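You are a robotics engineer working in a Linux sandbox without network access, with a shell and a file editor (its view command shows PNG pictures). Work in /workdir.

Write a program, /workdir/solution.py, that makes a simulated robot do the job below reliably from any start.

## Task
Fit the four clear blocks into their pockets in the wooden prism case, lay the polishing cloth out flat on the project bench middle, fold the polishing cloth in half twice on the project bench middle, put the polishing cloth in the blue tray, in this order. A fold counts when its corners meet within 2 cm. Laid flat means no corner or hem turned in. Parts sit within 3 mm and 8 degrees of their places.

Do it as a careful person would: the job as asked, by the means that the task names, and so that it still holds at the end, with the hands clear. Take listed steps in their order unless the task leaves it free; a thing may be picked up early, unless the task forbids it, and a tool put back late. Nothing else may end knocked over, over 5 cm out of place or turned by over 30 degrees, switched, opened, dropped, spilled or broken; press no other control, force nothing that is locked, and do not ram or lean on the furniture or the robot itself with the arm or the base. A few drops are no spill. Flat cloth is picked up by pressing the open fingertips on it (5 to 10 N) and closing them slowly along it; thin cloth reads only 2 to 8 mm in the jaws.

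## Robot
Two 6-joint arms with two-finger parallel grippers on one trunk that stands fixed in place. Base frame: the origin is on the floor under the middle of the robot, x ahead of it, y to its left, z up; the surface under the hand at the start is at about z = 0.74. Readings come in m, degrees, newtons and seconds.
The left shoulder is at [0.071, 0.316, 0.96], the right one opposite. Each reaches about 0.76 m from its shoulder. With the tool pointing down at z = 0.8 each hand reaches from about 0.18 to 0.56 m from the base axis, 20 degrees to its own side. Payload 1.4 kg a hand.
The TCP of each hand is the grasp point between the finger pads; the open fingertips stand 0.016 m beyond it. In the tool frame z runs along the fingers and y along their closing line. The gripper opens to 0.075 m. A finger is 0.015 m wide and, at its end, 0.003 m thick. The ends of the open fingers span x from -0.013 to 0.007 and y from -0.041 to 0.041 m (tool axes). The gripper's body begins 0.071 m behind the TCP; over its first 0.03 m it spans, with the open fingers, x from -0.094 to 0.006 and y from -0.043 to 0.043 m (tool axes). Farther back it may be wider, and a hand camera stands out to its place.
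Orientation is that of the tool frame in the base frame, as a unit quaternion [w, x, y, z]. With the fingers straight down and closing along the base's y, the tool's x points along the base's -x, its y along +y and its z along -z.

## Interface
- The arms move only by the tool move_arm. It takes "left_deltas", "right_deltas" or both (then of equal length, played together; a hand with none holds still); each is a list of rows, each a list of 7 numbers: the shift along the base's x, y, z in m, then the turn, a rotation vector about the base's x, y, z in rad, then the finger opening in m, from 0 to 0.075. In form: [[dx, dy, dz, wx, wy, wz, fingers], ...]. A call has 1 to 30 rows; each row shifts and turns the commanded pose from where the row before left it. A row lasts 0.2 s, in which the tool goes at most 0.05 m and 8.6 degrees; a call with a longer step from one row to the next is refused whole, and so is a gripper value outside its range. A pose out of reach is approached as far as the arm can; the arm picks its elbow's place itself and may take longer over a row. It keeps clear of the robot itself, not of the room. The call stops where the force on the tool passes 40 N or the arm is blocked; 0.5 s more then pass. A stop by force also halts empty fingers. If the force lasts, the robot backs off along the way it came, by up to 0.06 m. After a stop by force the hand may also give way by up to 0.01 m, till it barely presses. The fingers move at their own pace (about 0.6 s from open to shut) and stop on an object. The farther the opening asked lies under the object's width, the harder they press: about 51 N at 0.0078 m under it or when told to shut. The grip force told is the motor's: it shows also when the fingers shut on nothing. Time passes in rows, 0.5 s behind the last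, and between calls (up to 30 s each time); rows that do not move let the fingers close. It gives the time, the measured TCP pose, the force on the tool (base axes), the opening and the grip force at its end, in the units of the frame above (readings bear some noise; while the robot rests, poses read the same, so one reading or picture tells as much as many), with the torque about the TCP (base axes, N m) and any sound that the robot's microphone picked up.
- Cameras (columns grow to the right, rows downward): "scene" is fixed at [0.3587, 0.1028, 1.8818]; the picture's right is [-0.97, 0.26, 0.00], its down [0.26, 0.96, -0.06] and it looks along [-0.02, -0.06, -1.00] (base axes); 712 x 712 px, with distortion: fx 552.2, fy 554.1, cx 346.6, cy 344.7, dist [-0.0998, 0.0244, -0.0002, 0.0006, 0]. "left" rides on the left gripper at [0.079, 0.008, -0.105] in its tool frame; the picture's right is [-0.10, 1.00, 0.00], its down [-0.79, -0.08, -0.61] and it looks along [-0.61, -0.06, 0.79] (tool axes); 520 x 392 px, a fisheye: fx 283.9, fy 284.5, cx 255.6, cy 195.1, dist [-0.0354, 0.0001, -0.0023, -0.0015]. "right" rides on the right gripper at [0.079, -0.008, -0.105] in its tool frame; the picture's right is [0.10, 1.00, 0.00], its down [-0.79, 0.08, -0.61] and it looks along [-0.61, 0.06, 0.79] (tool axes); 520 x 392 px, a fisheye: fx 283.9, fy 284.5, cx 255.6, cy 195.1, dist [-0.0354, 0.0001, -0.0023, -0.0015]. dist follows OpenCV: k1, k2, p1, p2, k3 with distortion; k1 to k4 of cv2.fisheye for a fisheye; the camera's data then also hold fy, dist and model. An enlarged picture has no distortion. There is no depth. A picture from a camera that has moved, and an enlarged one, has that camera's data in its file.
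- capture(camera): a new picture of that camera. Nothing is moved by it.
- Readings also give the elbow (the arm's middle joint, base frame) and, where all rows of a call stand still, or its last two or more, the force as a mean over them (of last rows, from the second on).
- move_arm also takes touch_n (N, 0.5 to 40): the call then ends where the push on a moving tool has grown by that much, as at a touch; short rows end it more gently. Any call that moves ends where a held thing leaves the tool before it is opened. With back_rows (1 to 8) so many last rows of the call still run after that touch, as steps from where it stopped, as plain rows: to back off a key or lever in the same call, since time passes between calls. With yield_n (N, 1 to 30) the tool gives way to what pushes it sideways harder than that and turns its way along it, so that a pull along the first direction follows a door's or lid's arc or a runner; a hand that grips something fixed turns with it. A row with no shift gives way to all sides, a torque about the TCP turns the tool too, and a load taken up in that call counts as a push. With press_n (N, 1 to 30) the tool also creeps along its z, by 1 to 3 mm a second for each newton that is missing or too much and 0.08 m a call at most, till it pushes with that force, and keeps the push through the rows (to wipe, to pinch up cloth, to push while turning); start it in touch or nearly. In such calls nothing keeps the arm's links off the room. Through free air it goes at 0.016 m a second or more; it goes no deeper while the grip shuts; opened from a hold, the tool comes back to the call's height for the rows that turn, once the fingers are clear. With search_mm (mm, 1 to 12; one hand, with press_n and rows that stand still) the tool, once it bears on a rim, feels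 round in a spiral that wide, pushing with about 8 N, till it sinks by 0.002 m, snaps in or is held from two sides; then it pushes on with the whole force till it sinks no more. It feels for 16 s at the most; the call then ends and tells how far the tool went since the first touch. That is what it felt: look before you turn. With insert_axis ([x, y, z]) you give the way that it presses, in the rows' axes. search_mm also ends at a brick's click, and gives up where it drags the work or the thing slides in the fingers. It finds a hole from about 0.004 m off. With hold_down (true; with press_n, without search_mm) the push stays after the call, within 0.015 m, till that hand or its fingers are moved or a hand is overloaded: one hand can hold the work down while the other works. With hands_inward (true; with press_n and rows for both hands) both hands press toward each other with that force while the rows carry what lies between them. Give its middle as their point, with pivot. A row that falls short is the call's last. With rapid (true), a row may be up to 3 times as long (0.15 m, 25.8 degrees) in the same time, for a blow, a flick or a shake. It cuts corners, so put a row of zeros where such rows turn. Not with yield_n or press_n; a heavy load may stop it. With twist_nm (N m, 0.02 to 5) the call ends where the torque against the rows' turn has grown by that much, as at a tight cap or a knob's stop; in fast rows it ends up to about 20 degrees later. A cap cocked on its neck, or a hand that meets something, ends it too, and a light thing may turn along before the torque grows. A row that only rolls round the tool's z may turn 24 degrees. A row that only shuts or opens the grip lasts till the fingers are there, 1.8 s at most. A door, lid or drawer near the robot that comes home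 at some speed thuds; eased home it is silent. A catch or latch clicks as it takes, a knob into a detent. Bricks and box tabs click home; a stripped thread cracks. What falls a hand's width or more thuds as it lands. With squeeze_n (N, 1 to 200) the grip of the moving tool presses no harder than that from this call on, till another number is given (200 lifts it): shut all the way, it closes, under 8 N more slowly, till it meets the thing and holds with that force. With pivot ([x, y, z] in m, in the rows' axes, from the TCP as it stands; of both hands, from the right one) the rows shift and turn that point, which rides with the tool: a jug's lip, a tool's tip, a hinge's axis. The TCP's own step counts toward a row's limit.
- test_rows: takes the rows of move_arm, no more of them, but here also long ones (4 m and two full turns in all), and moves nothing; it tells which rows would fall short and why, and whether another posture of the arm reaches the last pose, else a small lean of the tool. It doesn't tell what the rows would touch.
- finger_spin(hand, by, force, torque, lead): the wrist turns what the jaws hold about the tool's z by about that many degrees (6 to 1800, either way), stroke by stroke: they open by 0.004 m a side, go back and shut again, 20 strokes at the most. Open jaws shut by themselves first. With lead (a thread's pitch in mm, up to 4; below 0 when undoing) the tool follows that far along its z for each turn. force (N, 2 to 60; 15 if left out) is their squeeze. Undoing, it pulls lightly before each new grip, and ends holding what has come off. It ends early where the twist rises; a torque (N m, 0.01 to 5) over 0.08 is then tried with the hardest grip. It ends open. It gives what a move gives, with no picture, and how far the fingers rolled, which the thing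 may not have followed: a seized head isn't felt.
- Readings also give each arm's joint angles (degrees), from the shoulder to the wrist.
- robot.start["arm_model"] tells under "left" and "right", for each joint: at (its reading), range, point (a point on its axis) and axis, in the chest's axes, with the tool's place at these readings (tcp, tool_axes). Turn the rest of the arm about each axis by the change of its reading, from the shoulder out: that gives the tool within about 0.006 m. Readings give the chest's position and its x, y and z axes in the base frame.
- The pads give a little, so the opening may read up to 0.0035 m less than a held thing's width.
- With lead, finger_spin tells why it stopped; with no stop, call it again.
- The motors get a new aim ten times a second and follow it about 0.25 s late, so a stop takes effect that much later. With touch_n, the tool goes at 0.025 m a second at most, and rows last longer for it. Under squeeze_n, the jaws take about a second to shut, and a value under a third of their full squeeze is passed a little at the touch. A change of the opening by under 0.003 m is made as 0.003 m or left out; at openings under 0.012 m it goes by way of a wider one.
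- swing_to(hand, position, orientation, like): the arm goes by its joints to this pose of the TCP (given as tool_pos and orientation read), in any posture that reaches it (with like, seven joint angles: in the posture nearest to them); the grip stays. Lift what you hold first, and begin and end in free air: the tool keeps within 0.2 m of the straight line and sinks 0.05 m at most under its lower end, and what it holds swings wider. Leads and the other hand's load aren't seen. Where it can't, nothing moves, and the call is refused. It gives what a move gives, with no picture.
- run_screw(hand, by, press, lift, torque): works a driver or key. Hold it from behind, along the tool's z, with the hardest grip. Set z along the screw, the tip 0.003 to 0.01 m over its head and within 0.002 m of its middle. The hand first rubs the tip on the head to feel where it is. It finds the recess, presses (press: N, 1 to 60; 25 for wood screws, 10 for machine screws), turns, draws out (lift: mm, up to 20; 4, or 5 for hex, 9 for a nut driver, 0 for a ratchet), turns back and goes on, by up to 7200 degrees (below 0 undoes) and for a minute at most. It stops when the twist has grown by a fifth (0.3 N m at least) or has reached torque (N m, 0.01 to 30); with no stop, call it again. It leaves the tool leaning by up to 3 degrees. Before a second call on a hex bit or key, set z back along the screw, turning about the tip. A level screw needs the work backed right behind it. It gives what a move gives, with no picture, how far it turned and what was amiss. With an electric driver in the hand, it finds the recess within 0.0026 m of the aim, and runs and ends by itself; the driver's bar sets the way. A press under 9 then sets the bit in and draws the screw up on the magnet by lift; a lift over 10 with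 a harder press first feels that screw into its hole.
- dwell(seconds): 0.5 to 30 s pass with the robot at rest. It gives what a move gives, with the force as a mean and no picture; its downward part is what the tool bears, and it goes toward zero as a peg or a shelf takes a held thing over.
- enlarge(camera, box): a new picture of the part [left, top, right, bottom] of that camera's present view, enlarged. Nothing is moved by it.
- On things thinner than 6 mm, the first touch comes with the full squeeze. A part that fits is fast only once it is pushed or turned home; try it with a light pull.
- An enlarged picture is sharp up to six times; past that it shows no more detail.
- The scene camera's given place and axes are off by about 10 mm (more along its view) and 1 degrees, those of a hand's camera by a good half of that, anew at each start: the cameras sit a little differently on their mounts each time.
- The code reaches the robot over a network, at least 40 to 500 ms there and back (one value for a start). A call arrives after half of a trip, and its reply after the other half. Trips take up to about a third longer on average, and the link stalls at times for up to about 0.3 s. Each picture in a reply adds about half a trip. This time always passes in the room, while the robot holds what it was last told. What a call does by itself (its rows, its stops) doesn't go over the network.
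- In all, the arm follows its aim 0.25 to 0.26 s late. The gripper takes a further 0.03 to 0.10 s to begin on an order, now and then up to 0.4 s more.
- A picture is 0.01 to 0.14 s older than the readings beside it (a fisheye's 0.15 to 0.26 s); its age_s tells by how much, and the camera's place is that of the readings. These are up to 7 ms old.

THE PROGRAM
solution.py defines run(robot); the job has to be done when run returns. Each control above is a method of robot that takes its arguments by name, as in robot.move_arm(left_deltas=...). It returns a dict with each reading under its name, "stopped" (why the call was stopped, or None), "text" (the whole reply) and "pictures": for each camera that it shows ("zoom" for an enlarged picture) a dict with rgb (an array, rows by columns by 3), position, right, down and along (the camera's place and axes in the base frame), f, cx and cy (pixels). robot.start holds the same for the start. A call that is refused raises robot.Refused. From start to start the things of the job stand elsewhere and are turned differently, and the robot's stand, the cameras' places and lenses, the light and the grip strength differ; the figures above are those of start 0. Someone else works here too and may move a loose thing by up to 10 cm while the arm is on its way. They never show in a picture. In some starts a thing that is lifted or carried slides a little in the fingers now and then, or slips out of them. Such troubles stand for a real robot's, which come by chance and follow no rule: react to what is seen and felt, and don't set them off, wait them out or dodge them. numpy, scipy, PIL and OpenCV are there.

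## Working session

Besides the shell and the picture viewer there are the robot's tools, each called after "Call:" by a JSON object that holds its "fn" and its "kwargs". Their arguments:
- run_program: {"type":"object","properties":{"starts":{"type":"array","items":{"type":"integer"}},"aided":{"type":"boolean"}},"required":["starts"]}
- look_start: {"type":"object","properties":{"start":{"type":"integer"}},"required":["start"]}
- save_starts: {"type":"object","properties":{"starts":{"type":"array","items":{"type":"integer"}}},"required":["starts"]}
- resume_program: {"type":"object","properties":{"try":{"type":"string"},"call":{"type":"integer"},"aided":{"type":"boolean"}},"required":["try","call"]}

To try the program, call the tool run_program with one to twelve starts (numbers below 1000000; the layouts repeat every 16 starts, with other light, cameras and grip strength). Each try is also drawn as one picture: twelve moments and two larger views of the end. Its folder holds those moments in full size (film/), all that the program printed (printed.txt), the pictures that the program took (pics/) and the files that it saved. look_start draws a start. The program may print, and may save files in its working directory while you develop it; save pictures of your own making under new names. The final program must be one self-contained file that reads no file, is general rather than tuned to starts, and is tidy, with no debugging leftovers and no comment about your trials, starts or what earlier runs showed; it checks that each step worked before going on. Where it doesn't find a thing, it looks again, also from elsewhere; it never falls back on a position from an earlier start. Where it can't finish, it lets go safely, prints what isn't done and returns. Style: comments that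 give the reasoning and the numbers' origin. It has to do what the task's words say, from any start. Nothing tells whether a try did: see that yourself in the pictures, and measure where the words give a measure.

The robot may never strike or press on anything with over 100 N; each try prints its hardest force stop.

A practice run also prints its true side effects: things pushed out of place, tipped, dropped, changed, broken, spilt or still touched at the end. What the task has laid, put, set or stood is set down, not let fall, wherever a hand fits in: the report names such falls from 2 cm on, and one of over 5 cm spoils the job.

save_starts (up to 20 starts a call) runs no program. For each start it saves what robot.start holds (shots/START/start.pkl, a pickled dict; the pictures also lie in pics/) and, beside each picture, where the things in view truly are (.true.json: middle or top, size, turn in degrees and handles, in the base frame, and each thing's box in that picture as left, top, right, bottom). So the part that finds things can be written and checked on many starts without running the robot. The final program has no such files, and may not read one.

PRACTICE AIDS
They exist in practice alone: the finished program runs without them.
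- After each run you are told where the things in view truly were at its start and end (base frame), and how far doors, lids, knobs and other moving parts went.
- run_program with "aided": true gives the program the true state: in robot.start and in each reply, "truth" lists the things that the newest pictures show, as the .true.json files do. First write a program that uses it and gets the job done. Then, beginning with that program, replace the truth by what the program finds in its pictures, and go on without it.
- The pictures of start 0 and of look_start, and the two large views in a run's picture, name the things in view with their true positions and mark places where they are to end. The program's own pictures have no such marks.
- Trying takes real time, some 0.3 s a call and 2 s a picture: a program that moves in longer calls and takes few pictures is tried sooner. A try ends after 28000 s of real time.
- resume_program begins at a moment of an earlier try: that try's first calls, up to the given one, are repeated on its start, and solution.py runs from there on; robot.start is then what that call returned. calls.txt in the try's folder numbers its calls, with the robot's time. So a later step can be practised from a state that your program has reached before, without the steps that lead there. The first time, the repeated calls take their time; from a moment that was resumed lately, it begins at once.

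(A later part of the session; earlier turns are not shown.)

```bash
cd /workdir && cat src/a_geom.py src/b_motion.py
```

```text
import functools
import itertools
import math
import re
from collections import namedtuple

import cv2
import numpy as np
from scipy import linalg, ndimage
from scipy.optimize import least_squares
from scipy.spatial.transform import Rotation

# ---------------------------------------------------------------------------
# Geometry. Poses are 4 x 4 matrices; lengths are in m and angles in rad.
# ---------------------------------------------------------------------------

DEG = math.pi / 180
EX, EY, EZ = np.eye(3)
BENCH_Z = 0.74        # the bench's top, from the robot's description
TIP = 0.016           # the fingertips stand this far beyond the TCP
OPEN = 0.075          # the widest opening of a gripper


def vec(*values):
    return np.array(values, float)


def unit(v):
    return v / (np.linalg.norm(v) + 1e-12)


def cross2(a, b):
    return a[..., 0] * b[..., 1] - a[..., 1] * b[..., 0]


def heading(v):
    return np.arctan2(v[1], v[0])


def along(angle):
    """The level unit vector with this heading."""
    return vec(math.cos(angle), math.sin(angle), 0.0)


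def wrap(angle, period=2 * math.pi):
    return (angle + period / 2) % period - period / 2


def turn(rotvec):
    return cv2.Rodrigues(np.asarray(rotvec, float))[0]


def rotvec_of(R):
    return Rotation.from_matrix(R).as_rotvec()


def pose(R=None, p=(0, 0, 0)):
    T = np.eye(4)
    if R is not None:
        T[:3, :3] = R
    T[:3, 3] = p
    return T


def inverse(T):
    return pose(T[:3, :3].T, -T[:3, :3].T @ T[:3, 3])


def apply(T, points):
    return np.asarray(points) @ T[:3, :3].T + T[:3, 3]


def shifted(T, shift):
    return pose(T[:3, :3], T[:3, 3] + shift)


def raised(T, dz):
    return shifted(T, EZ * dz)


def nudged(T, x):
    """T turned by x[3:] about its own origin and shifted by x[:3] (outer axes)."""
    return pose(turn(x[3:6]) @ T[:3, :3], T[:3, 3] + x[:3])


def gap(A, B):
    """The six numbers for which nudged(A, gap) is B."""
    return np.r_[B[:3, 3] - A[:3, 3], rotvec_of(B[:3, :3] @ A[:3, :3].T)]


def level_pose(x, y, z, yaw):
    return pose(turn(EZ * yaw), (x, y, z))


def tool_axes(facing, lean=0.0):
    """Fingers down, the hand's camera looking toward the heading `facing`, the jaws
    closing across it. `lean` swings the fingertips forward, about the closing line."""
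    return turn(EZ * facing) @ turn(EY * (math.pi - lean))


# ---------------------------------------------------------------------------
# The arm. The numbers are robot.start["arm_model"] of the left arm, turned back
# to zero readings, in the base frame; the right arm is its mirror image.
# ---------------------------------------------------------------------------

JOINT_POINTS = np.array([[0.06, 0.3, 0.96], [0.08, 0.3, 0.96], [0.08, 0.3, 1.224],
                         [0.02, 0.3, 1.469], [0.02, 0.3, 1.543], [0.02, 0.3, 1.543]])
JOINT_AXES = np.array([-EZ, EY, EY, EY, -EX, EY])
TOOL_AT_ZERO = pose(np.array([[1.0, 0, 0], [0, 0, -1], [0, 1, 0]]), (0.064, 0.1337, 1.543))
JOINT_LOW = vec(-148, -88, 2, -88, 2, -118) * DEG
JOINT_HIGH = vec(173, 118, 175, 88, 178, 118) * DEG
MIRROR = np.diag([1.0, -1.0, 1.0, 1.0])


def link_frames(q):
    """How far each link of the left arm is carried from its place at zero readings."""
    frames, T = [], np.eye(4)
    for angle, point, axis in zip(q, JOINT_POINTS, JOINT_AXES):
        R = turn(axis * angle)
        T = T @ pose(R, point - R @ point)
        frames.append(T)
    return frames


def forward(side, q):
    T = link_frames(q)[-1] @ TOOL_AT_ZERO
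    return T if side == "left" else MIRROR @ T @ MIRROR


def joints_for(side, T):
    """The elbow-up joint angles for a tool pose, limits aside; too far off, the arm is straight."""
    if side == "right":
        T = MIRROR @ T @ MIRROR
    wrist = apply(T, apply(inverse(TOOL_AT_ZERO), JOINT_POINTS[5])) - JOINT_POINTS[0]
    azimuth = heading(wrist)
    R = turn(-EZ * azimuth) @ T[:3, :3]
    q5 = math.acos(np.clip(-R[1, 2], -1, 1))
    pitch = math.atan2(R[0, 2], R[2, 2]) % (2 * math.pi)
    upper, fore, crank, last = 0.264, math.hypot(0.06, 0.245), math.atan2(0.06, 0.245), 0.074
    r = math.hypot(wrist[0], wrist[1]) - 0.02 - last * math.sin(pitch)
    z = wrist[2] - last * math.cos(pitch)
    cosine = np.clip((r * r + z * z - upper ** 2 - fore ** 2) / (2 * upper * fore), -1, 1)
    bend = math.acos(cosine)
    q2 = math.atan2(r, z) - math.atan2(fore * math.sin(bend), upper + fore * cosine)
    rest = turn(EX * q5) @ turn(-EY * pitch) @ R @ TOOL_AT_ZERO[:3, :3].T
    return vec(-azimuth, q2, bend + crank, pitch - q2 - bend - crank, q5,
               math.atan2(rest[0, 2], rest[0, 0]))


def spare(q):
    """By how much the tightest joint stays inside its range (< 0: out of reach).
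    The elbow counts from 25 degrees, as the arm is stretched straight at 14."""
    return min((q - JOINT_LOW).min(), (JOINT_HIGH - q).min(), q[2] - 25 * DEG)


def box_points(low, high, counts):
    grid = np.meshgrid(*[np.linspace(a, b, n) for a, b, n in zip(low, high, counts)])
    return np.stack(grid, -1).reshape(-1, 3)


# A finger's corners (tool axes, y from its inner face): a wedge, measured in the hand's pictures.
FINGER = np.array([[0.006, 0, TIP], [0.006, 0.003, TIP], [-0.001, 0, TIP], [-0.001, 0.003, TIP],
                   [0.006, 0, -0.06], [0.006, 0.028, -0.06], [-0.055, 0, -0.06], [-0.055, 0.02, -0.06]])
# The hand behind its fingers (tool axes): the jaws' rail and body, the wrist, and the camera.
HAND_BODY = np.r_[box_points((-0.05, -0.055, -0.075), (0.008, 0.055, -0.06), (3, 5, 2)),
                  box_points((-0.094, -0.043, -0.21), (0.006, 0.043, -0.071), (4, 3, 4)),
                  box_points((0.06, -0.028, -0.13), (0.1, 0.028, -0.092), (2, 3, 2))]


def fingers_at(opening):
    return [(FINGER + EY * opening / 2) * vec(1, side, 1) for side in (1, -1)]


def finger_points(opening):
    """Points along the fingers' edges, closest together toward the tips."""
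    shares = vec(0, 0.06, 0.13, 0.22, 0.33, 0.48, 0.7, 1)[:, None, None]
    return np.concatenate([(finger[:4] + (finger[4:] - finger[:4]) * shares).reshape(-1, 3)
                           for finger in fingers_at(opening)])


HAND_OUTLINE = np.r_[HAND_BODY, finger_points(0.04)[::3]]


def distance_to_line(points, a, b):
    """From each point to the straight piece a-b."""
    share = np.clip((points - a) @ (b - a) / ((b - a) @ (b - a) + 1e-12), 0, 1)
    return np.linalg.norm(points - a - share[..., None] * (b - a), axis=-1)


def clear_of_itself(q):
    """Whether the hand stays off the upper arm, the shoulder, the camera mast and the plate that
    carries the shoulders, by the margins at which test_rows begins to object."""
    frames = link_frames(q)
    points = apply(frames[-1] @ TOOL_AT_ZERO, HAND_OUTLINE)
    x, y, z = points.T
    upper_arm = apply(frames[0], JOINT_POINTS[1]), apply(frames[1], JOINT_POINTS[2])
    return (distance_to_line(points, *upper_arm).min() > 0.058
            and distance_to_line(points, JOINT_POINTS[0] - 0.08 * EZ, JOINT_POINTS[0]).min() > 0.078
            and np.hypot(x, y).min() > 0.09
            and not np.any((x < 0.18) & (np.abs(y) < 0.45) & (z > 0.78) & (z < 0.846)))


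# ---------------------------------------------------------------------------
# Pictures
# ---------------------------------------------------------------------------

class View:
    """A picture with its lens. `given` is the camera pose that came with it (x right,
    y down, z along); `T` is the best knowledge of where the camera truly was."""

    def __init__(self, picture):
        self.rgb = picture["rgb"]
        self.size = vec(self.rgb.shape[1], self.rgb.shape[0])
        self.f = vec(picture["f"], picture.get("fy", picture["f"]))
        self.centre = vec(picture["cx"], picture["cy"])
        self.model = picture.get("model")
        self.dist = np.array(picture.get("dist", np.zeros(5)), float)
        u, _, vt = np.linalg.svd(np.array([picture["right"], picture["down"], picture["along"]]).T)
        self.given = pose(u @ vt, picture["position"])
        self.T = self.given
        self.blind = None     # a mask of the pixels that the hand itself covers

    def pixels_of(self, local):
        """Pixels of points in the camera's own frame."""
        k, xy, z = self.dist, local[..., :2], local[..., 2:]
        if self.model == "fisheye":
            r = np.linalg.norm(xy, axis=-1, keepdims=True) + 1e-12
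            a = np.arctan2(r, z)
            a2 = np.minimum(a * a, 2.0)
            xy = xy / r * a * (1 + a2 * (k[0] + a2 * (k[1] + a2 * (k[2] + a2 * k[3]))))
        else:
            xy = xy / np.maximum(z, 1e-4)
            if self.model:
                x, y = xy[..., 0], xy[..., 1]
                r2 = np.minimum(x * x + y * y, 2.0)
                gain = 1 + r2 * (k[0] + r2 * (k[1] + r2 * k[4]))
                xy = np.stack([x * gain + 2 * k[2] * x * y + k[3] * (r2 + 2 * x * x),
                               y * gain + 2 * k[3] * x * y + k[2] * (r2 + 2 * y * y)], -1)
        return xy * self.f + self.centre

    def project(self, points):
        return self.pixels_of(apply(inverse(self.T), points))

    def rays(self, pixels):
        """Unit directions (base axes) in which these pixels look."""
        pixels = np.asarray(pixels, float)
        xy = ((pixels - self.centre) / self.f).reshape(-1, 1, 2)
        if self.model == "fisheye":
            xy = cv2.fisheye.undistortPoints(xy, np.eye(3), self.dist)
        elif self.model:
            xy = cv2.undistortPoints(xy, np.eye(3), self.dist)
        d = np.c_[xy.reshape(-1, 2), np.ones(len(xy))] @ self.T[:3, :3].T
        return (d / np.linalg.norm(d, axis=1, keepdims=True)).reshape(pixels.shape[:-1] + (3,))

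    def on_level(self, pixels, z):
        """Where these pixels' rays meet the level plane at height z."""
        d = self.rays(pixels)
        return self.T[:3, 3] + d * ((z - self.T[2, 3]) / np.minimum(d[..., 2:], -1e-3))

    def shows(self, pixels, margin=2):
        return np.all((pixels >= margin) & (pixels <= self.size - 1 - margin), axis=-1)

    def hidden(self, pixels):
        if self.blind is None:
            return np.zeros(pixels.shape[:-1], bool)
        cells = np.clip(np.round(pixels), 0, self.size - 1).astype(int)
        return self.blind[cells[..., 1], cells[..., 0]] > 0


def sample(image, pixels):
    """Bilinear values of an image at an array of pixel places."""
    flat = np.ascontiguousarray(pixels, np.float32).reshape(-1, pixels.shape[-2], 2)
    values = cv2.remap(image, flat, None, cv2.INTER_LINEAR, borderMode=cv2.BORDER_REPLICATE)
    return values.reshape(pixels.shape[:-1] + image.shape[2:])


# ---------------------------------------------------------------------------
# Moving the arms
# ---------------------------------------------------------------------------

class Trouble(Exception):
    """A step that cannot be finished."""


# Where the camera sits on the left tool, from the robot's description.
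CAMERA_AXES = np.array([[-0.0975, 0.9952, 0.0], [-0.7869, -0.0771, -0.6122], [-0.6093, -0.0597, 0.7907]])
CAMERA_MOUNT = pose(Rotation.from_matrix(CAMERA_AXES.T).as_matrix(), (0.0793, 0.0077, -0.1046))
# Measured on this kind of arm, joint by joint: friction leaves the motor this far short of its
# command, and the gears' play leaves the link this far short of the motor.
STICKING = vec(0.22, 0.8, 0.48, 0.35, 0.34, 0.35) * DEG
GEAR_PLAY = vec(0.145, 0.055, 0.0, 0.0, 0.07, 0.03) * DEG
LAG = STICKING + GEAR_PLAY


class Hand:
    """One arm. `at` is where its tool truly is, `aim` where it was last sent. Each joint's command
    runs ahead of the aim by `lead`, in the way that the joint moves, to make up for its lag."""

    def __init__(self, side, reply):
        self.side = side
        self.sign = 1 if side == "left" else -1
        self.shoulder = JOINT_POINTS[0] * vec(1, self.sign, 1)
        self.mount = CAMERA_MOUNT if side == "left" else MIRROR @ CAMERA_MOUNT @ np.diag([-1.0, 1, 1, 1])
        self.drawn_mount = self.mount
        self.lens = View(reply["pictures"][side])
        self.base = np.eye(4)       # how the arm as a whole is out of place, and each joint's zero
        self.offsets = np.zeros(6)
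        self.gear_side = np.zeros(6)
        self.lead = np.zeros(6)
        self.motors = None
        self.grip = OPEN
        self.read(reply)
        self.command = self.aim = self.reading

    def read(self, reply):
        w, x, y, z = reply[self.side + "_orientation"]
        self.reading = pose(Rotation.from_quat([x, y, z, w]).as_matrix(), reply[self.side + "_tool_pos"])
        self.opening = reply[self.side + "_opening"]
        self.force = np.array(reply.get(self.side + "_mean force", reply[self.side + "_force"]), float)
        motors = joints_for(self.side, self.reading)
        if self.motors is not None:
            self.gear_side = np.clip(self.gear_side + (motors - self.motors) / (0.13 * DEG), -1, 1)
        self.motors = motors

    @property
    def links(self):
        """The joint angles, but for the offsets that calibration finds."""
        return self.motors - GEAR_PLAY * self.gear_side

    @property
    def at(self):
        return self.pose_at(self.links)

    def pose_at(self, q):
        return self.base @ forward(self.side, q + self.offsets)

    def joints(self, T):
        return joints_for(self.side, inverse(self.base) @ T) - self.offsets

    def own_view(self, picture):
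        """A picture just taken by this hand's camera, with the fingers and their rail masked."""
        view = View(picture)
        view.T, view.links = self.at @ self.mount, self.links
        view.blind = np.zeros(view.rgb.shape[:2], np.uint8)
        rail = np.array([[x, y, -0.056] for x in (0.006, -0.03) for y in np.linspace(-0.065, 0.065, 7)])
        for part in fingers_at(self.opening) + [np.r_[rail, rail - 0.05 * EZ]]:
            padded = (part[:, None] + 0.0012 * np.r_[np.eye(3), -np.eye(3)]).reshape(-1, 3)
            pixels = np.clip(view.project(apply(self.at, padded)), -2e4, 2e4)
            cv2.fillConvexPoly(view.blind, cv2.convexHull(np.round(pixels).astype(np.int32)), 1)
        view.blind[ndimage.binary_dilation(view.rgb.max(2) == 0, iterations=3)] = 1      # the lens's black corners
        return view

    def reaches(self, *poses, margin=2 * DEG):
        return all(spare(q) >= margin and clear_of_itself(q) for q in map(self.joints, poses))

    def next_command(self, T):
        """Takes T as the new aim. A joint's lead changes sides within about 0.15 degrees of travel."""
        q = self.joints(T)
        travel = q - self.joints(self.aim)
        limit = np.maximum(LAG, np.abs(self.lead) - np.abs(travel) / 4)
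        self.lead = np.clip(self.lead + travel * LAG / (0.075 * DEG), -limit, limit)
        self.aim = T
        return forward(self.side, np.clip(q + self.lead, JOINT_LOW, JOINT_HIGH))

    def trim_lead(self):
        """Sets the leads so that the joints that are still off their aim move onto it."""
        error = self.joints(self.aim) - self.links
        way = np.sign(error)
        wanted = way * np.maximum(0.85 * LAG, way * (self.lead + 0.85 * error))
        self.lead = np.where(np.abs(error) > vec(0.025, 0.03, 0.04, 0.07, 0.07, 0.12) * DEG, wanted, self.lead)


def between(A, B, share):
    return nudged(A, gap(A, B) * share)


def rows_needed(A, B, speed):
    """Rows last 0.2 s and may hold 0.05 m and 8.6 degrees; some of that is left for the lead."""
    step = gap(A, B)
    return max(1, math.ceil(max(np.linalg.norm(step[:3]) / min(0.2 * speed, 0.04),
                                np.linalg.norm(step[3:]) / (7 * DEG)) - 1e-6))


def line(A, B, speed=0.2, rows=None):
    rows = rows or rows_needed(A, B, speed)
    return [between(A, B, (i + 1) / rows) for i in range(rows)]


def sweep(hand, A, B, speed=0.2):
    """A way from A to B that turns the wrist as the joints allow. The TCP swings round the shoulder;
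    where that leaves the reach it follows the joints' own arc, but never goes lower."""
    qa, qb = hand.joints(A), hand.joints(B)
    shoulder = hand.shoulder * vec(1, 1, 0)
    a, b = (vec(np.linalg.norm(p[:2]), heading(p), p[2]) for p in (A[:3, 3] - shoulder, B[:3, 3] - shoulder))
    rows = rows_needed(A, B, speed)
    while True:
        shares = np.arange(1, rows + 1)[:, None] / rows
        arc = [hand.pose_at(q) for q in qa + (qb - qa) * shares]
        way = [pose(T[:3, :3], shoulder + along(azimuth) * radius + EZ * z)
               for T, (radius, azimuth, z) in zip(arc, a + (b - a) * shares)]
        if min(spare(hand.joints(T)) for T in way) < min(DEG, spare(qa), spare(qb)) - 1e-6:
            way = [raised(T, max(0, S[2, 3] - T[2, 3])) for T, S in zip(arc, way)]
        if all(rows_needed(P, Q, speed) == 1 for P, Q in zip([A] + way, way)) or rows > 150:
            return way
        rows += 1 + rows // 8


def eased(start, way):
    """The way with its last row drawn out over three, so that the arm does not swing past."""
    before = way[-2] if len(way) > 1 else start
    return way[:-1] + [between(before, way[-1], share) for share in (0.62, 0.9, 1.0)]


class Rig:
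    """The robot, moved and seen in true base coordinates as far as they are known."""

    def __init__(self, robot):
        self.robot = robot
        self.left, self.right = Hand("left", robot.start), Hand("right", robot.start)
        self.hands = (self.left, self.right)
        self.scene = View(robot.start["pictures"]["scene"])

    def note(self, reply):
        for hand in self.hands:
            hand.read(reply)
        return reply

    def play(self, ways, grips=None, **options):
        """Moves hands through lists of true poses, one a row. `grips` gives a hand one opening,
        or one for each row. Returns why the move was stopped, or None."""
        count = max(len(way) for way in ways.values())
        grips = {hand: np.clip(np.broadcast_to((grips or {}).get(hand, hand.grip), count), 0, OPEN) for hand in ways}
        done = 0
        while done < count:
            deltas, passed = {hand.side + "_deltas": [] for hand in ways}, {hand: [] for hand in ways}
            for i in range(done, done + math.ceil((count - done) / math.ceil((count - done) / 30))):
                for hand, way in ways.items():
                    step = gap(hand.command, hand.next_command(way[min(i, len(way) - 1)]))
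                    step /= max(1, np.linalg.norm(step[:3]) / 0.0495, np.linalg.norm(step[3:]) / (8.5 * DEG))
                    hand.command, hand.grip = nudged(hand.command, step), float(grips[hand][i])
                    deltas[hand.side + "_deltas"].append([float(v) for v in step] + [hand.grip])
                    passed[hand].append((hand.command, hand.aim, hand.lead, hand.grip))
                done = i + 1
            reply = self.note(self.robot.move_arm(**deltas, **options))
            short = re.search(r"(left|right) hand out of reach.*?row (\d+)", reply["text"])
            if reply["stopped"] or short:
                for hand in ways:
                    if short:       # the row that fell short was the call's last
                        hand.command, hand.aim, hand.lead, hand.grip = passed[hand][int(short[2]) - 1]
                    if not short or short[1] == hand.side:
                        hand.command, hand.aim, hand.lead = hand.reading, hand.at, np.zeros(6)
                return reply["stopped"] or "out of reach"
        return None

    def move(self, hand, *poses, speed=0.2, grip=None, **options):
        """Straight moves through the poses."""
        way = []
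        for T in poses:
            way += line(way[-1] if way else hand.aim, T, speed)
        return self.play({hand: eased(hand.aim, way)}, None if grip is None else {hand: grip}, **options)

    def settle(self, *hands, within=0.001, tries=3):
        """Works off what friction has left of the last move."""
        for _ in range(tries):
            errors = {hand: gap(hand.at, hand.aim) for hand in hands}
            off = [hand for hand, e in errors.items()
                   if np.linalg.norm(e[:3]) > within or np.linalg.norm(e[3:]) > within * 12]
            if not off:
                return
            for hand in off:
                hand.trim_lead()
            self.play({hand: [hand.aim] * 2 for hand in off})

    def set_grip(self, hand, opening, rows=1, **options):
        return self.play({hand: [hand.aim] * rows}, {hand: np.linspace(hand.grip, opening, rows + 1)[1:]}, **options)

    def allows(self, hand, way):
        """Asks the robot whether the hand can go through this way from where it is."""
        stride = max(3, math.ceil(len(way) / 28))
        marks = [hand.command] + [forward(hand.side, hand.joints(T)) for T in way[::-1][::stride][::-1]]
        rows = [[float(v) for v in gap(A, B)] + [hand.grip] for A, B in zip(marks, marks[1:])]
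        try:
            return "fall short" not in self.robot.test_rows(**{hand.side + "_deltas": rows})["text"]
        except self.robot.Refused:
            return False

    def reset_command(self, hand):
        """Pressing leaves the command somewhere unknown; swing_to, in free air, sets it outright."""
        x, y, z, w = Rotation.from_matrix(hand.reading[:3, :3]).as_quat()
        hand.command, hand.aim, hand.lead = hand.reading, hand.at, np.zeros(6)
        self.note(self.robot.swing_to(hand=hand.side, position=hand.command[:3, 3].tolist(),
                                      orientation=[float(v) for v in (w, x, y, z)]))

    def look(self, hand=None, points=None):
        """A new picture by a hand's camera, or by the scene camera; enlarged round any points given."""
        camera, lens = (hand.side, hand.lens) if hand else ("scene", self.scene)
        if points is None:
            picture = self.robot.capture(camera=camera)["pictures"][camera]
        else:
            pixels = lens.pixels_of(apply(inverse(hand.at @ hand.mount if hand else lens.T), points))
            low, high = pixels.min(0), pixels.max(0)
            half = np.clip((high - low).max() / 2, lens.size[0] / 14, lens.size[1] / 2 - 1)
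            middle = np.clip((low + high) / 2, half, lens.size - 1 - half)
            box = [int(round(v)) for v in np.r_[middle - half, middle + half]]
            picture = self.robot.enlarge(camera=camera, box=box)["pictures"]["zoom"]
        if hand:
            return hand.own_view(picture)
        view = View(picture)
        view.T = self.scene.T
        return view
```

```bash
cd /workdir && cat src/c_fit.py src/d_calib.py src/e_room.py
```

```text
# ---------------------------------------------------------------------------
# Rigid things: their shapes, and fitting these to the edges in pictures.
# Sizes were measured in enlarged pictures of the things.
# ---------------------------------------------------------------------------

def arc(radius, first, last, pieces):
    angles = np.linspace(first, last, pieces + 1) * DEG
    return radius * np.c_[np.cos(angles), np.sin(angles)]


def rectangle(length, width):
    return np.array([[1, 1], [-1, 1], [-1, -1], [1, -1]]) * vec(length, width) / 2


def sides_of(polygon):
    """Unit directions and outward normals of an anticlockwise polygon's sides."""
    ways = np.roll(polygon, -1, 0) - polygon
    ways = ways / np.linalg.norm(ways, axis=1, keepdims=True)
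    return ways, np.c_[ways[:, 1], -ways[:, 0]]


def outside_by(polygon, points):
    """How far points lie beyond the sides of a convex polygon (below 0: inside)."""
    normals = sides_of(polygon)[1]
    return (np.asarray(points)[..., :2] @ normals.T - (polygon * normals).sum(1)).max(-1)


def widened(polygon, by):
    normals = sides_of(polygon)[1]
    before = np.roll(normals, 1, 0)
    return polygon + by * (normals + before) / (1 + (normals * before).sum(1, keepdims=True))


def at_height(points, z):
    return np.c_[points, np.broadcast_to(z, len(points))]


def round_the_rim(polygon, spacing):
    """Points along a polygon's sides, with each one's side direction and outward normal (3D)."""
    lengths = np.linalg.norm(np.roll(polygon, -1, 0) - polygon, axis=1)
    counts = np.maximum(1, (lengths / spacing).astype(int))
    side = np.repeat(np.arange(len(polygon)), counts)
    share = np.concatenate([(np.arange(n) + 0.5) / n for n in counts])
    ways, normals = sides_of(polygon)
    return (polygon[side] + ways[side] * (share * lengths[side])[:, None],
            at_height(ways[side], 0), at_height(normals[side], 0))


class Prism:
    """An upright convex prism. Like every shape here, it tells by `edges` where a camera at `eye`
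    sees its colour end: points, the edge's direction there, and the way to the warmer side."""

    def __init__(self, outline, bottom, top, spacing=0.01, taper=0.0, warm=False):
        self.outline, self.bottom, self.top, self.warm = outline, bottom, top, warm
        self.corners = np.r_[at_height(outline, bottom), at_height(outline, top)]
        self.radius = np.linalg.norm(outline, axis=1).max()
        self.normals = sides_of(outline)[1]
        self.reaches = (outline * self.normals).sum(1)
        # The wire frame: points on all edges, the edge's direction, and the normals of its two faces.
        points, ways, normals = round_the_rim(outline, spacing)
        walls, up = normals - EZ * taper / (top - bottom), np.tile(EZ, (len(points), 1))
        parts = [(at_height(points, top), ways, walls, up),
                 (at_height(points, bottom) - taper * normals, ways, walls, -up)]
        sides = at_height(self.normals, 0)
        for z in np.arange(bottom + spacing / 2, top, spacing):
            parts.append((at_height(outline, z), np.tile(EZ, (len(outline), 1)), sides, np.roll(sides, 1, 0)))
        self.wire = [np.concatenate(column) for column in zip(*parts)]

    def edges(self, eye):
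        points, ways, first, second = self.wire
        on_outline = ((eye - points) * first).sum(1) * ((eye - points) * second).sum(1) < 0
        return points[on_outline], ways[on_outline], (first + second)[on_outline] * (-1 if self.warm else 1)

    def distance(self, points):
        """About how far points of the prism's own frame lie outside it."""
        z = points[..., 2]
        return np.maximum((points[..., :2] @ self.normals.T - self.reaches).max(-1), np.maximum(z - self.top, self.bottom - z))


BLOCK_HEIGHT, BOARD_HEIGHT = 0.026, 0.012
OUTLINES = {                  # about each block's centre of mass
    "triangle": arc(0.052 / math.sqrt(3), 90, 330, 2),
    "half-round": arc(0.028, 0, 180, 12) - vec(0, 0.012),
    "oblong": rectangle(0.056, 0.028),
    "round": arc(0.019, 0, 337.5, 15),
}
BLOCKS = {name: Prism(outline, -BLOCK_HEIGHT / 2, BLOCK_HEIGHT / 2, 0.002) for name, outline in OUTLINES.items()}
SYMMETRY = {"triangle": 3, "half-round": 1, "oblong": 2, "round": 16}


class CaseShape:
    """The prism case: a wooden frame round dark foam, with four pale-floored pockets."""
    FLOOR, FOAM, FRAME = 0.008, 0.019, 0.021
    POCKETS = {"triangle": vec(-0.042, 0.030), "half-round": vec(0.042, 0.036),
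               "oblong": vec(-0.042, -0.036), "round": vec(0.042, -0.034)}

    def __init__(self):
        self.box = Prism(rectangle(0.176, 0.146), 0, self.FRAME, 0.01)
        self.radius = self.box.radius
        self.foam = rectangle(0.164, 0.134)
        self.holes = {name: widened(OUTLINES[name], 0.001) + middle for name, middle in self.POCKETS.items()}
        self.rims = {name: round_the_rim(hole, 0.003) for name, hole in self.holes.items()}
        self.frame_rim = round_the_rim(self.foam, 0.003)
        self.filled = set()

    def edges(self, eye):
        points, ways, normals = self.frame_rim
        parts = [(at_height(points, self.FRAME), ways, normals)]
        for name in self.holes.keys() - self.filled:
            # The floor shows between the near rim and the foot of the far wall.
            points, ways, normals = self.rims[name]
            wall_seen = ((eye[:2] - points) * normals[:, :2]).sum(1) < 0
            z, other = np.where(wall_seen, self.FLOOR, self.FOAM), np.where(wall_seen, self.FOAM, self.FLOOR)
            sight = points + (eye[:2] - points) * ((other - z) / (eye[2] - z))[:, None]
            keep = outside_by(self.holes[name], sight - 0.002 * normals[:, :2]) < -0.001
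            parts.append((at_height(points, z)[keep], ways[keep], -normals[keep]))
        return [np.concatenate(column) for column in zip(*parts)]

    def patches(self):
        """Polygons and their brightness, seen from above against a bench of brightness 1."""
        return [(self.box.outline, 0.6), (self.foam, 0.0)] + [(hole, 0.7) for hole in self.holes.values()]


TRAY_SIDE, TRAY_HEIGHT = 0.259, 0.025
TRAY = Prism(np.concatenate([arc(0.01, 90 * i, 90 * i + 90, 3) + corner
                             for i, corner in enumerate(rectangle(TRAY_SIDE - 0.02, TRAY_SIDE - 0.02))]),
             0, TRAY_HEIGHT, 0.004, taper=0.002)
BOARD = Prism(rectangle(0.18, 0.145), 0, BOARD_HEIGHT, 0.004, warm=True)


def warmth(rgb):
    """Red against blue: high on wood and bench, low on foam, tray and the clear blocks."""
    return (rgb[..., 0] - rgb[..., 2]) / (rgb.sum(-1) + 30)


def edge_hits(view, shape, T, reach, shift):
    """Looks across each of the shape's edges, `reach` pixels either way, for the step in warmth.
    Gives the model points, the search directions, the pixels hit, and how many were looked for."""
    points, ways, outward = shape.edges(apply(inverse(T), view.T[:3, 3]))
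    pixels = view.project(apply(T, points))
    tangents = view.project(apply(T, points + 1e-3 * ways)) - pixels
    normals = np.c_[-tangents[:, 1], tangents[:, 0]] / (np.linalg.norm(tangents, axis=1, keepdims=True) + 1e-9)
    normals *= np.sign((normals * (view.project(apply(T, points + 1e-3 * outward)) - pixels)).sum(1))[:, None]
    pixels = pixels + shift
    shown = view.shows(pixels, 5) & ~view.hidden(pixels)
    points, pixels, normals = points[shown], pixels[shown], normals[shown]
    if not len(points):
        return points, normals, pixels, 0
    steps = np.arange(-reach - 3, reach + 3.01, 0.5)
    lines = pixels[:, None] + normals[:, None] * steps[:, None]
    beside = np.c_[-normals[:, 1], normals[:, 0]][:, None]
    colours = sum(sample(view.rgb, lines + k * beside).astype(float) for k in (-1.5, 0, 1.5)) / 3
    rise = 2 * ndimage.gaussian_filter1d(warmth(colours), 2, axis=1, order=1)
    peak = 6 + (rise * np.exp(-0.5 * (steps / reach) ** 2))[:, 6:-6].argmax(1)
    # Blur mixes light, not pixel values, so the exact place is taken in linear light.
    change = np.linalg.norm(ndimage.gaussian_filter1d(colours ** 2.2, 2, axis=1, order=1), axis=2)
    exact = (change * (np.abs(np.arange(len(steps)) - peak[:, None]) <= 4)).argmax(1).clip(1, len(steps) - 2)
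    row = np.arange(len(points))
    a, b, c = (change[row, exact + k] for k in (-1, 0, 1))
    good = (rise[row, peak] > 0.005) & (b >= a) & (b >= c)
    hits = pixels + normals * (steps[exact] + 0.25 * (a - c) / np.minimum(a - 2 * b + c, -1e-6))[:, None]
    return points[good], normals[good], hits[good], len(points)


LEVEL = vec(1, 1, 1e-5, 1e-5, 1e-5, 1)      # spreads for a thing that can only slide on the bench
FREE = np.ones(6)


def fit_shape(shape, T, views, reaches, spreads=FREE, axes=np.eye(3)):
    """Moves the shape from T onto the edges in the views, searching ever less far (`reaches`, in m).
    `spreads` tell how far it may stray from T, along and about `axes`.
    Returns the pose and the share of its edges that were found within 0.4 mm or a pixel."""
    start, count = T, len(views)
    scales = [view.f[0] / np.linalg.norm(view.T[:3, 3] - T[:3, 3]) for view in views]
    # Calibration leaves the views about 0.7 mm at odds, so each of several may shift by that much.
    slack = np.repeat(scales, 2) * (0.0007 if count > 1 else 1e-7)
    stiffness = linalg.block_diag(np.kron(np.eye(2), axes.T) / spreads[:, None], np.diag(1 / slack))
    shifts = np.zeros((count, 2))
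    for reach in reaches:
        found = [edge_hits(view, shape, T, max(2, round(reach * scale)), shift)
                 for view, scale, shift in zip(views, scales, shifts)]
        for _ in range(4):
            rows, misses, close = [stiffness], [stiffness @ np.r_[gap(start, T), shifts.ravel()]], 0
            for i, (view, scale, (points, normals, hits, _)) in enumerate(zip(views, scales, found)):
                world = apply(T, points)
                pixels = view.project(world)
                miss = ((pixels + shifts[i] - hits) * normals).sum(1)
                slope = np.stack([((view.project(world + 1e-5 * e) - pixels) * normals).sum(1) for e in np.eye(3)], 1) / 1e-5
                # Cauchy weights; neighbouring points err together, so each counts as good to 2 px.
                weight = 0.5 / np.sqrt(1 + (miss / max(0.5, reach * scale / 5)) ** 2)
                rows.append(np.c_[slope, np.cross(world - T[:3, 3], slope), np.kron(np.eye(count)[i], normals)] * weight[:, None])
                misses.append(miss * weight)
                close += (np.abs(miss) < max(1.0, 0.0004 * scale)).sum()
            step = np.linalg.lstsq(np.concatenate(rows), -np.concatenate(misses), rcond=None)[0]
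            T, shifts = nudged(T, step), shifts + step[6:].reshape(-1, 2)
    return T, close / max(30, sum(sought for *_, sought in found))


class Plan:
    """A view laid out as a map of the level plane at height z: x runs to the right, y down."""

    def __init__(self, view, low, high, step, z=BENCH_Z):
        self.low, self.step, self.z = vec(*low[:2]), step, z
        self.xy = np.stack(np.meshgrid(np.arange(low[0], high[0], step), np.arange(low[1], high[1], step)), -1)
        pixels = view.project(np.dstack([self.xy, np.full(self.xy.shape[:2], z)]))
        self.rgb = sample(view.rgb, pixels).astype(np.float32)
        self.seen = view.shows(pixels) & ~view.hidden(pixels)

    def place(self, cells):
        return self.low + np.asarray(cells, float) * self.step

    def covered(self, polygon):
        mask = np.zeros(self.seen.shape, np.uint8)
        cv2.fillPoly(mask, [np.round((polygon[:, :2] - self.low) / self.step * 16).astype(np.int32)], 1, shift=4)
        return mask > 0

    def match(self, image, patches, yaws, scales=(1.0,)):
        """Where a pattern of patches fits the image best: (score, middle, yaw, scale) for each yaw
        and scale, the best first."""
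        half = int((np.linalg.norm(patches[0][0], axis=1).max() * max(scales) + 0.005) / self.step)
        image = cv2.copyMakeBorder(np.where(self.seen, image, np.median(image[self.seen])).astype(np.float32),
                                   half, half, half, half, cv2.BORDER_REPLICATE)
        results = []
        for yaw in yaws:
            for scale in scales:
                pattern = np.ones((2 * half + 1, 2 * half + 1), np.float32)
                for polygon, value in patches:
                    cells = polygon @ turn(EZ * yaw)[:2, :2].T * scale / self.step + half
                    cv2.fillPoly(pattern, [np.round(cells * 16).astype(np.int32)], value, shift=4)
                _, score, _, cell = cv2.minMaxLoc(cv2.matchTemplate(image, pattern, cv2.TM_CCOEFF_NORMED))
                results.append((score, self.place(cell), yaw, scale))
        return sorted(results, key=lambda result: -result[0])


def yaw_of(T):
    return heading(T[:3, 0])


def search_for(view, shape, low, high, yaws, scales=(1.0,)):
    """Rough poses of the case or the tray within a part of the bench, the likeliest first."""
    plan = Plan(view, low, high, 0.003, BENCH_Z + 0.02)
    if plan.seen.mean() < 0.05:
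        return []
    if shape is TRAY:
        image, patches = np.clip(warmth(plan.rgb), -0.2, 0.02), [(TRAY.outline, 0.0)]
    elif shape is BOARD:    # warmer than the bench, but not as warm as the cloth
        image, patches = np.clip(np.abs(warmth(plan.rgb) - 0.21), 0.03, 0.12), [(BOARD.outline, 0.0)]
    else:
        image, patches = np.log(plan.rgb[..., 0] + 20), shape.patches()
    eye, poses = view.T[:3, 3], []
    for _, middle, yaw, scale in plan.match(image, patches, yaws, scales):
        x, y, z = eye + (vec(*middle, plan.z) - eye) / scale
        poses.append(level_pose(x, y, z - 0.02, yaw))
    return poses


def find_bench_corner(view):
    """(x of the bench's front edge, y of its left end, at the wall). The bench is square to the
    robot, redder than the green wall, and lighter and warmer than the floor."""
    plan = Plan(view, (0.0, -0.1), (0.7, 1.1), 0.003)
    x, y = plan.xy[0, :, 0], plan.xy[:, 0, 1]
    red, green, blue = np.log(plan.rgb + 8).transpose(2, 0, 1)
    middle = plan.seen & (plan.xy[..., 0] > 0.3) & (plan.xy[..., 1] < 0.6)

    def rise(cue, depth, strip, axis):
        """The cue's slope across a strip. Things on the bench are outvoted, or cut off at its own value."""
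        cue = np.clip(cue - np.median(cue[middle]), -depth, 0)
        profile = np.percentile(np.compress(strip, np.where(plan.seen, cue, -depth), axis), 70, axis)
        return ndimage.gaussian_filter1d(profile, 2, order=1)

    left = y[np.argmin(rise(red - green, 0.12, (x > 0.28) & (x < 0.6), 1) * (y > 0.55))]
    front = x[np.argmax(rise(3 * red - 2 * blue, 0.8, y < left - 0.02, 0) * (x > 0.1) * (x < 0.45))]
    return front, left


# ---------------------------------------------------------------------------
# Calibration. The joints' zeros and the cameras' mounts are off anew at each start; the hands
# look at the case and the tray from all round, and what explains all pictures is taken as true.
# ---------------------------------------------------------------------------

# The camera sees freely from the tool's z axis to the fingertips; this is the middle of that field.
FREE_SIGHT = vec(-math.sin(20 * DEG), 0, math.cos(20 * DEG))


def viewpoint(hand, target, distance, axes):
    """The tool pose with these axes whose camera has the target in its free field."""
    return pose(axes, target - axes @ (FREE_SIGHT * distance + hand.mount[:3, 3]))


def ball(middle, radius):
    return middle[:3] + radius * np.r_[np.eye(3), -np.eye(3)]


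def spread_out(hand, poses, count):
    """Those of the poses that differ most in the joints, in an order that is quick to go through."""
    joints = np.array([hand.joints(T) for T in poses]) * vec(1, 1, 1, 1, 1.5, 0.6)
    chosen = [np.linalg.norm(joints - np.median(joints, 0), axis=1).argmin()]
    while len(chosen) < min(count, len(poses)):
        chosen.append(np.linalg.norm(joints[:, None] - joints[chosen], axis=2).min(1).argmax())
    return [poses[i] for i in sorted(chosen, key=lambda i: joints[i, 5])]


def sight(view, shape, T, doubt):
    """Finds the case or the tray in a view, within `doubt` (m) of T. Gives its pose and the share
    of its edges that were found; the share is 0 where it isn't there."""
    reach = shape.radius + doubt
    yaws = yaw_of(T) + np.arange(-9, 9.1, 3) * DEG
    fits = [fit_shape(shape, rough, [view], (0.016, 0.012, 0.008, 0.005, 0.003, 0.0015), vec(0.03, 0.03, 0.02, 0.06, 0.06, 0.2))
            for rough in search_for(view, shape, T[:2, 3] - reach, T[:2, 3] + reach, yaws, (0.95, 1, 1.05))[:2]]
    return max(fits, key=lambda fit: fit[1], default=(T, 0.0))


def calibrate(rig, things, sightings):
    """`things` maps shapes to their poses on the bench. A sighting is (hand or None, view, shape,
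    the shape's pose in that camera). Sets the arms' offsets, the mounts, the scene camera and the
    things' poses; gives what is left of each sighting's error, in m."""
    shapes = list(things)
    # How far each unknown is expected to be off: an arm's joint zeros, its camera's mount and its
    # base; the scene camera; the things. Arms of this kind lean back by 1 degree at the base and
    # sag forward by as much at the shoulder.
    arm = np.r_[vec(0.6, 0.5, 0.7, 2, 2, 2) * DEG, [0.004] * 3, [0.5 * DEG] * 3, 0.007, 0.003, 0.002, 0.2 * DEG, 0.3 * DEG]
    spreads = np.r_[arm, arm, 0.01, 0.01, 0.02, [DEG] * 3, [0.1, 0.1, 0.2] * len(shapes)]

    def unpack(x):
        x = x * spreads
        arms = {hand: (nudged(pose(None, hand.shoulder), np.r_[part[12:16], part[16] - DEG, 0]) @ pose(None, -hand.shoulder),
                       part[:6] + vec(0, 1, 0.5, 0, 0, 0) * DEG, nudged(hand.drawn_mount, part[6:12]))
                for hand, part in zip(rig.hands, x[:34].reshape(2, 17))}
        places = {shape: level_pose(*(things[shape][:2, 3] + step[:2]), BENCH_Z, yaw_of(things[shape]) + step[2])
                  for shape, step in zip(shapes, x[40:].reshape(-1, 3))}
        return arms, nudged(rig.scene.given, x[34:40]), places

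    def misses(x):
        """For each sighting, how far the shape's corners lie across the camera's rays to them."""
        arms, scene, places = unpack(x)
        result = []
        for hand, view, shape, seen in sightings:
            camera = scene
            if hand:
                base, offsets, mount = arms[hand]
                camera = base @ forward(hand.side, view.links + offsets) @ mount
            corners = at_height(rectangle(shape.radius, shape.radius), 0.02)
            rays = apply(seen, corners)
            result.append(np.cross(apply(inverse(camera) @ places[shape], corners), rays)
                          / np.linalg.norm(rays, axis=1, keepdims=True))
        return np.array(result)

    x, trust = np.zeros(len(spreads)), np.ones(len(sightings))
    for _ in range(3):      # the gears' play leaves about 0.4 mm; sightings far beyond that lose their say
        x = least_squares(lambda x: np.r_[x, (misses(x) * trust[:, None, None]).ravel() / 0.0004], x, max_nfev=3).x
        errors = np.linalg.norm(misses(x), axis=2).mean(1)
        trust = 1 / (1 + (errors / max(0.001, 2 * np.median(errors))) ** 2)
    arms, rig.scene.T, places = unpack(x)
    for hand in rig.hands:
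        q = hand.joints(hand.aim)
        hand.base, hand.offsets, hand.mount = arms[hand]
        hand.aim = hand.pose_at(q)
    things.update(places)
    return errors


# ---------------------------------------------------------------------------
# Keeping clear of the room
# ---------------------------------------------------------------------------

class Room:
    """The bench, the wall at its left end, and what stands on the bench, as prisms by name."""

    def __init__(self, front, left):
        self.front, self.left = front, left
        self.things = {}

    def clearance(self, points, ignore=(), bench=True):
        """How far the nearest of the points stays from all that (3 cm counts as far)."""
        least = min(0.03, self.left - 0.01 - points[:, 1].max(), points[:, 2].min() - BENCH_Z if bench else 1)
        low, high = points.min(0) - 0.03, points.max(0) + 0.03
        for name, (prism, T) in self.things.items():
            if name not in ignore and np.all(np.abs(T[:2, 3] - (low + high)[:2] / 2) < (high - low)[:2] / 2 + prism.radius):
                least = min(least, prism.distance(apply(inverse(T), points)).min())
        return least

    def body_clearance(self, hand, T):
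        """The same for the hand's body and camera, and for the wrist, which is 9 cm thick."""
        frames = link_frames(hand.joints(T))
        wrist = np.array([apply(frames[2], JOINT_POINTS[3]), apply(frames[3], JOINT_POINTS[4])]) * vec(1, hand.sign, 1)
        return self.clearance(np.r_[apply(T, HAND_BODY), wrist + 0.045 * EY, wrist - 0.045 * EZ])

    def in_free_air(self, T):
        """Whether the whole hand is a hand's width over the bench, and off the wall."""
        points = apply(T, np.concatenate([HAND_BODY] + fingers_at(OPEN)))
        return points[:, 2].min() > BENCH_Z + 0.095 and points[:, 1].max() < self.left - 0.04


def resting_pose(hand):
    """Close to the trunk and to the right, where the arm hides nothing on the bench."""
    return pose(tool_axes(-75 * DEG), (0.13, hand.shoulder[1] - 0.23, 0.98))


def free_way(room, hand, A, B):
    """A way through free air from A to B: direct if that is clear, else by way of a high pose
    in front of the shoulder."""
    for stops in ([B], [pose(tool_axes(-20 * DEG), hand.shoulder + vec(0.28, -0.08, 0)), B]):
        way = []
        for T in stops:
            way += sweep(hand, way[-1] if way else A, T)
        lowest = min(apply(T, HAND_BODY)[:, 2].min() for T in (A, B))
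        farthest = max(apply(T, HAND_BODY)[:, 1].max() for T in (A, B))
        points = np.concatenate([apply(T, HAND_BODY) for T in way])
        if (points[:, 2].min() > min(lowest - 0.01, BENCH_Z + 0.095)
                and points[:, 1].max() < max(farthest + 0.003, room.left - 0.04)):
            break
    return eased(A, way)


def viewpoints_round(room, hand, target, distances):
    """Tool poses in free air from which the hand's camera sees the target."""
    poses = []
    for facing in heading(target - hand.shoulder) + np.arange(-100, 101, 25) * DEG:
        for lean in vec(-35, -15, 5, 25) * DEG:
            for roll in vec(-15, 0, 15) * DEG:
                for distance in distances:
                    T = viewpoint(hand, target, distance, tool_axes(facing, lean) @ turn(EX * roll))
                    if room.in_free_air(T) and hand.reaches(T, margin=5 * DEG):
                        poses.append(T)
    return poses
```

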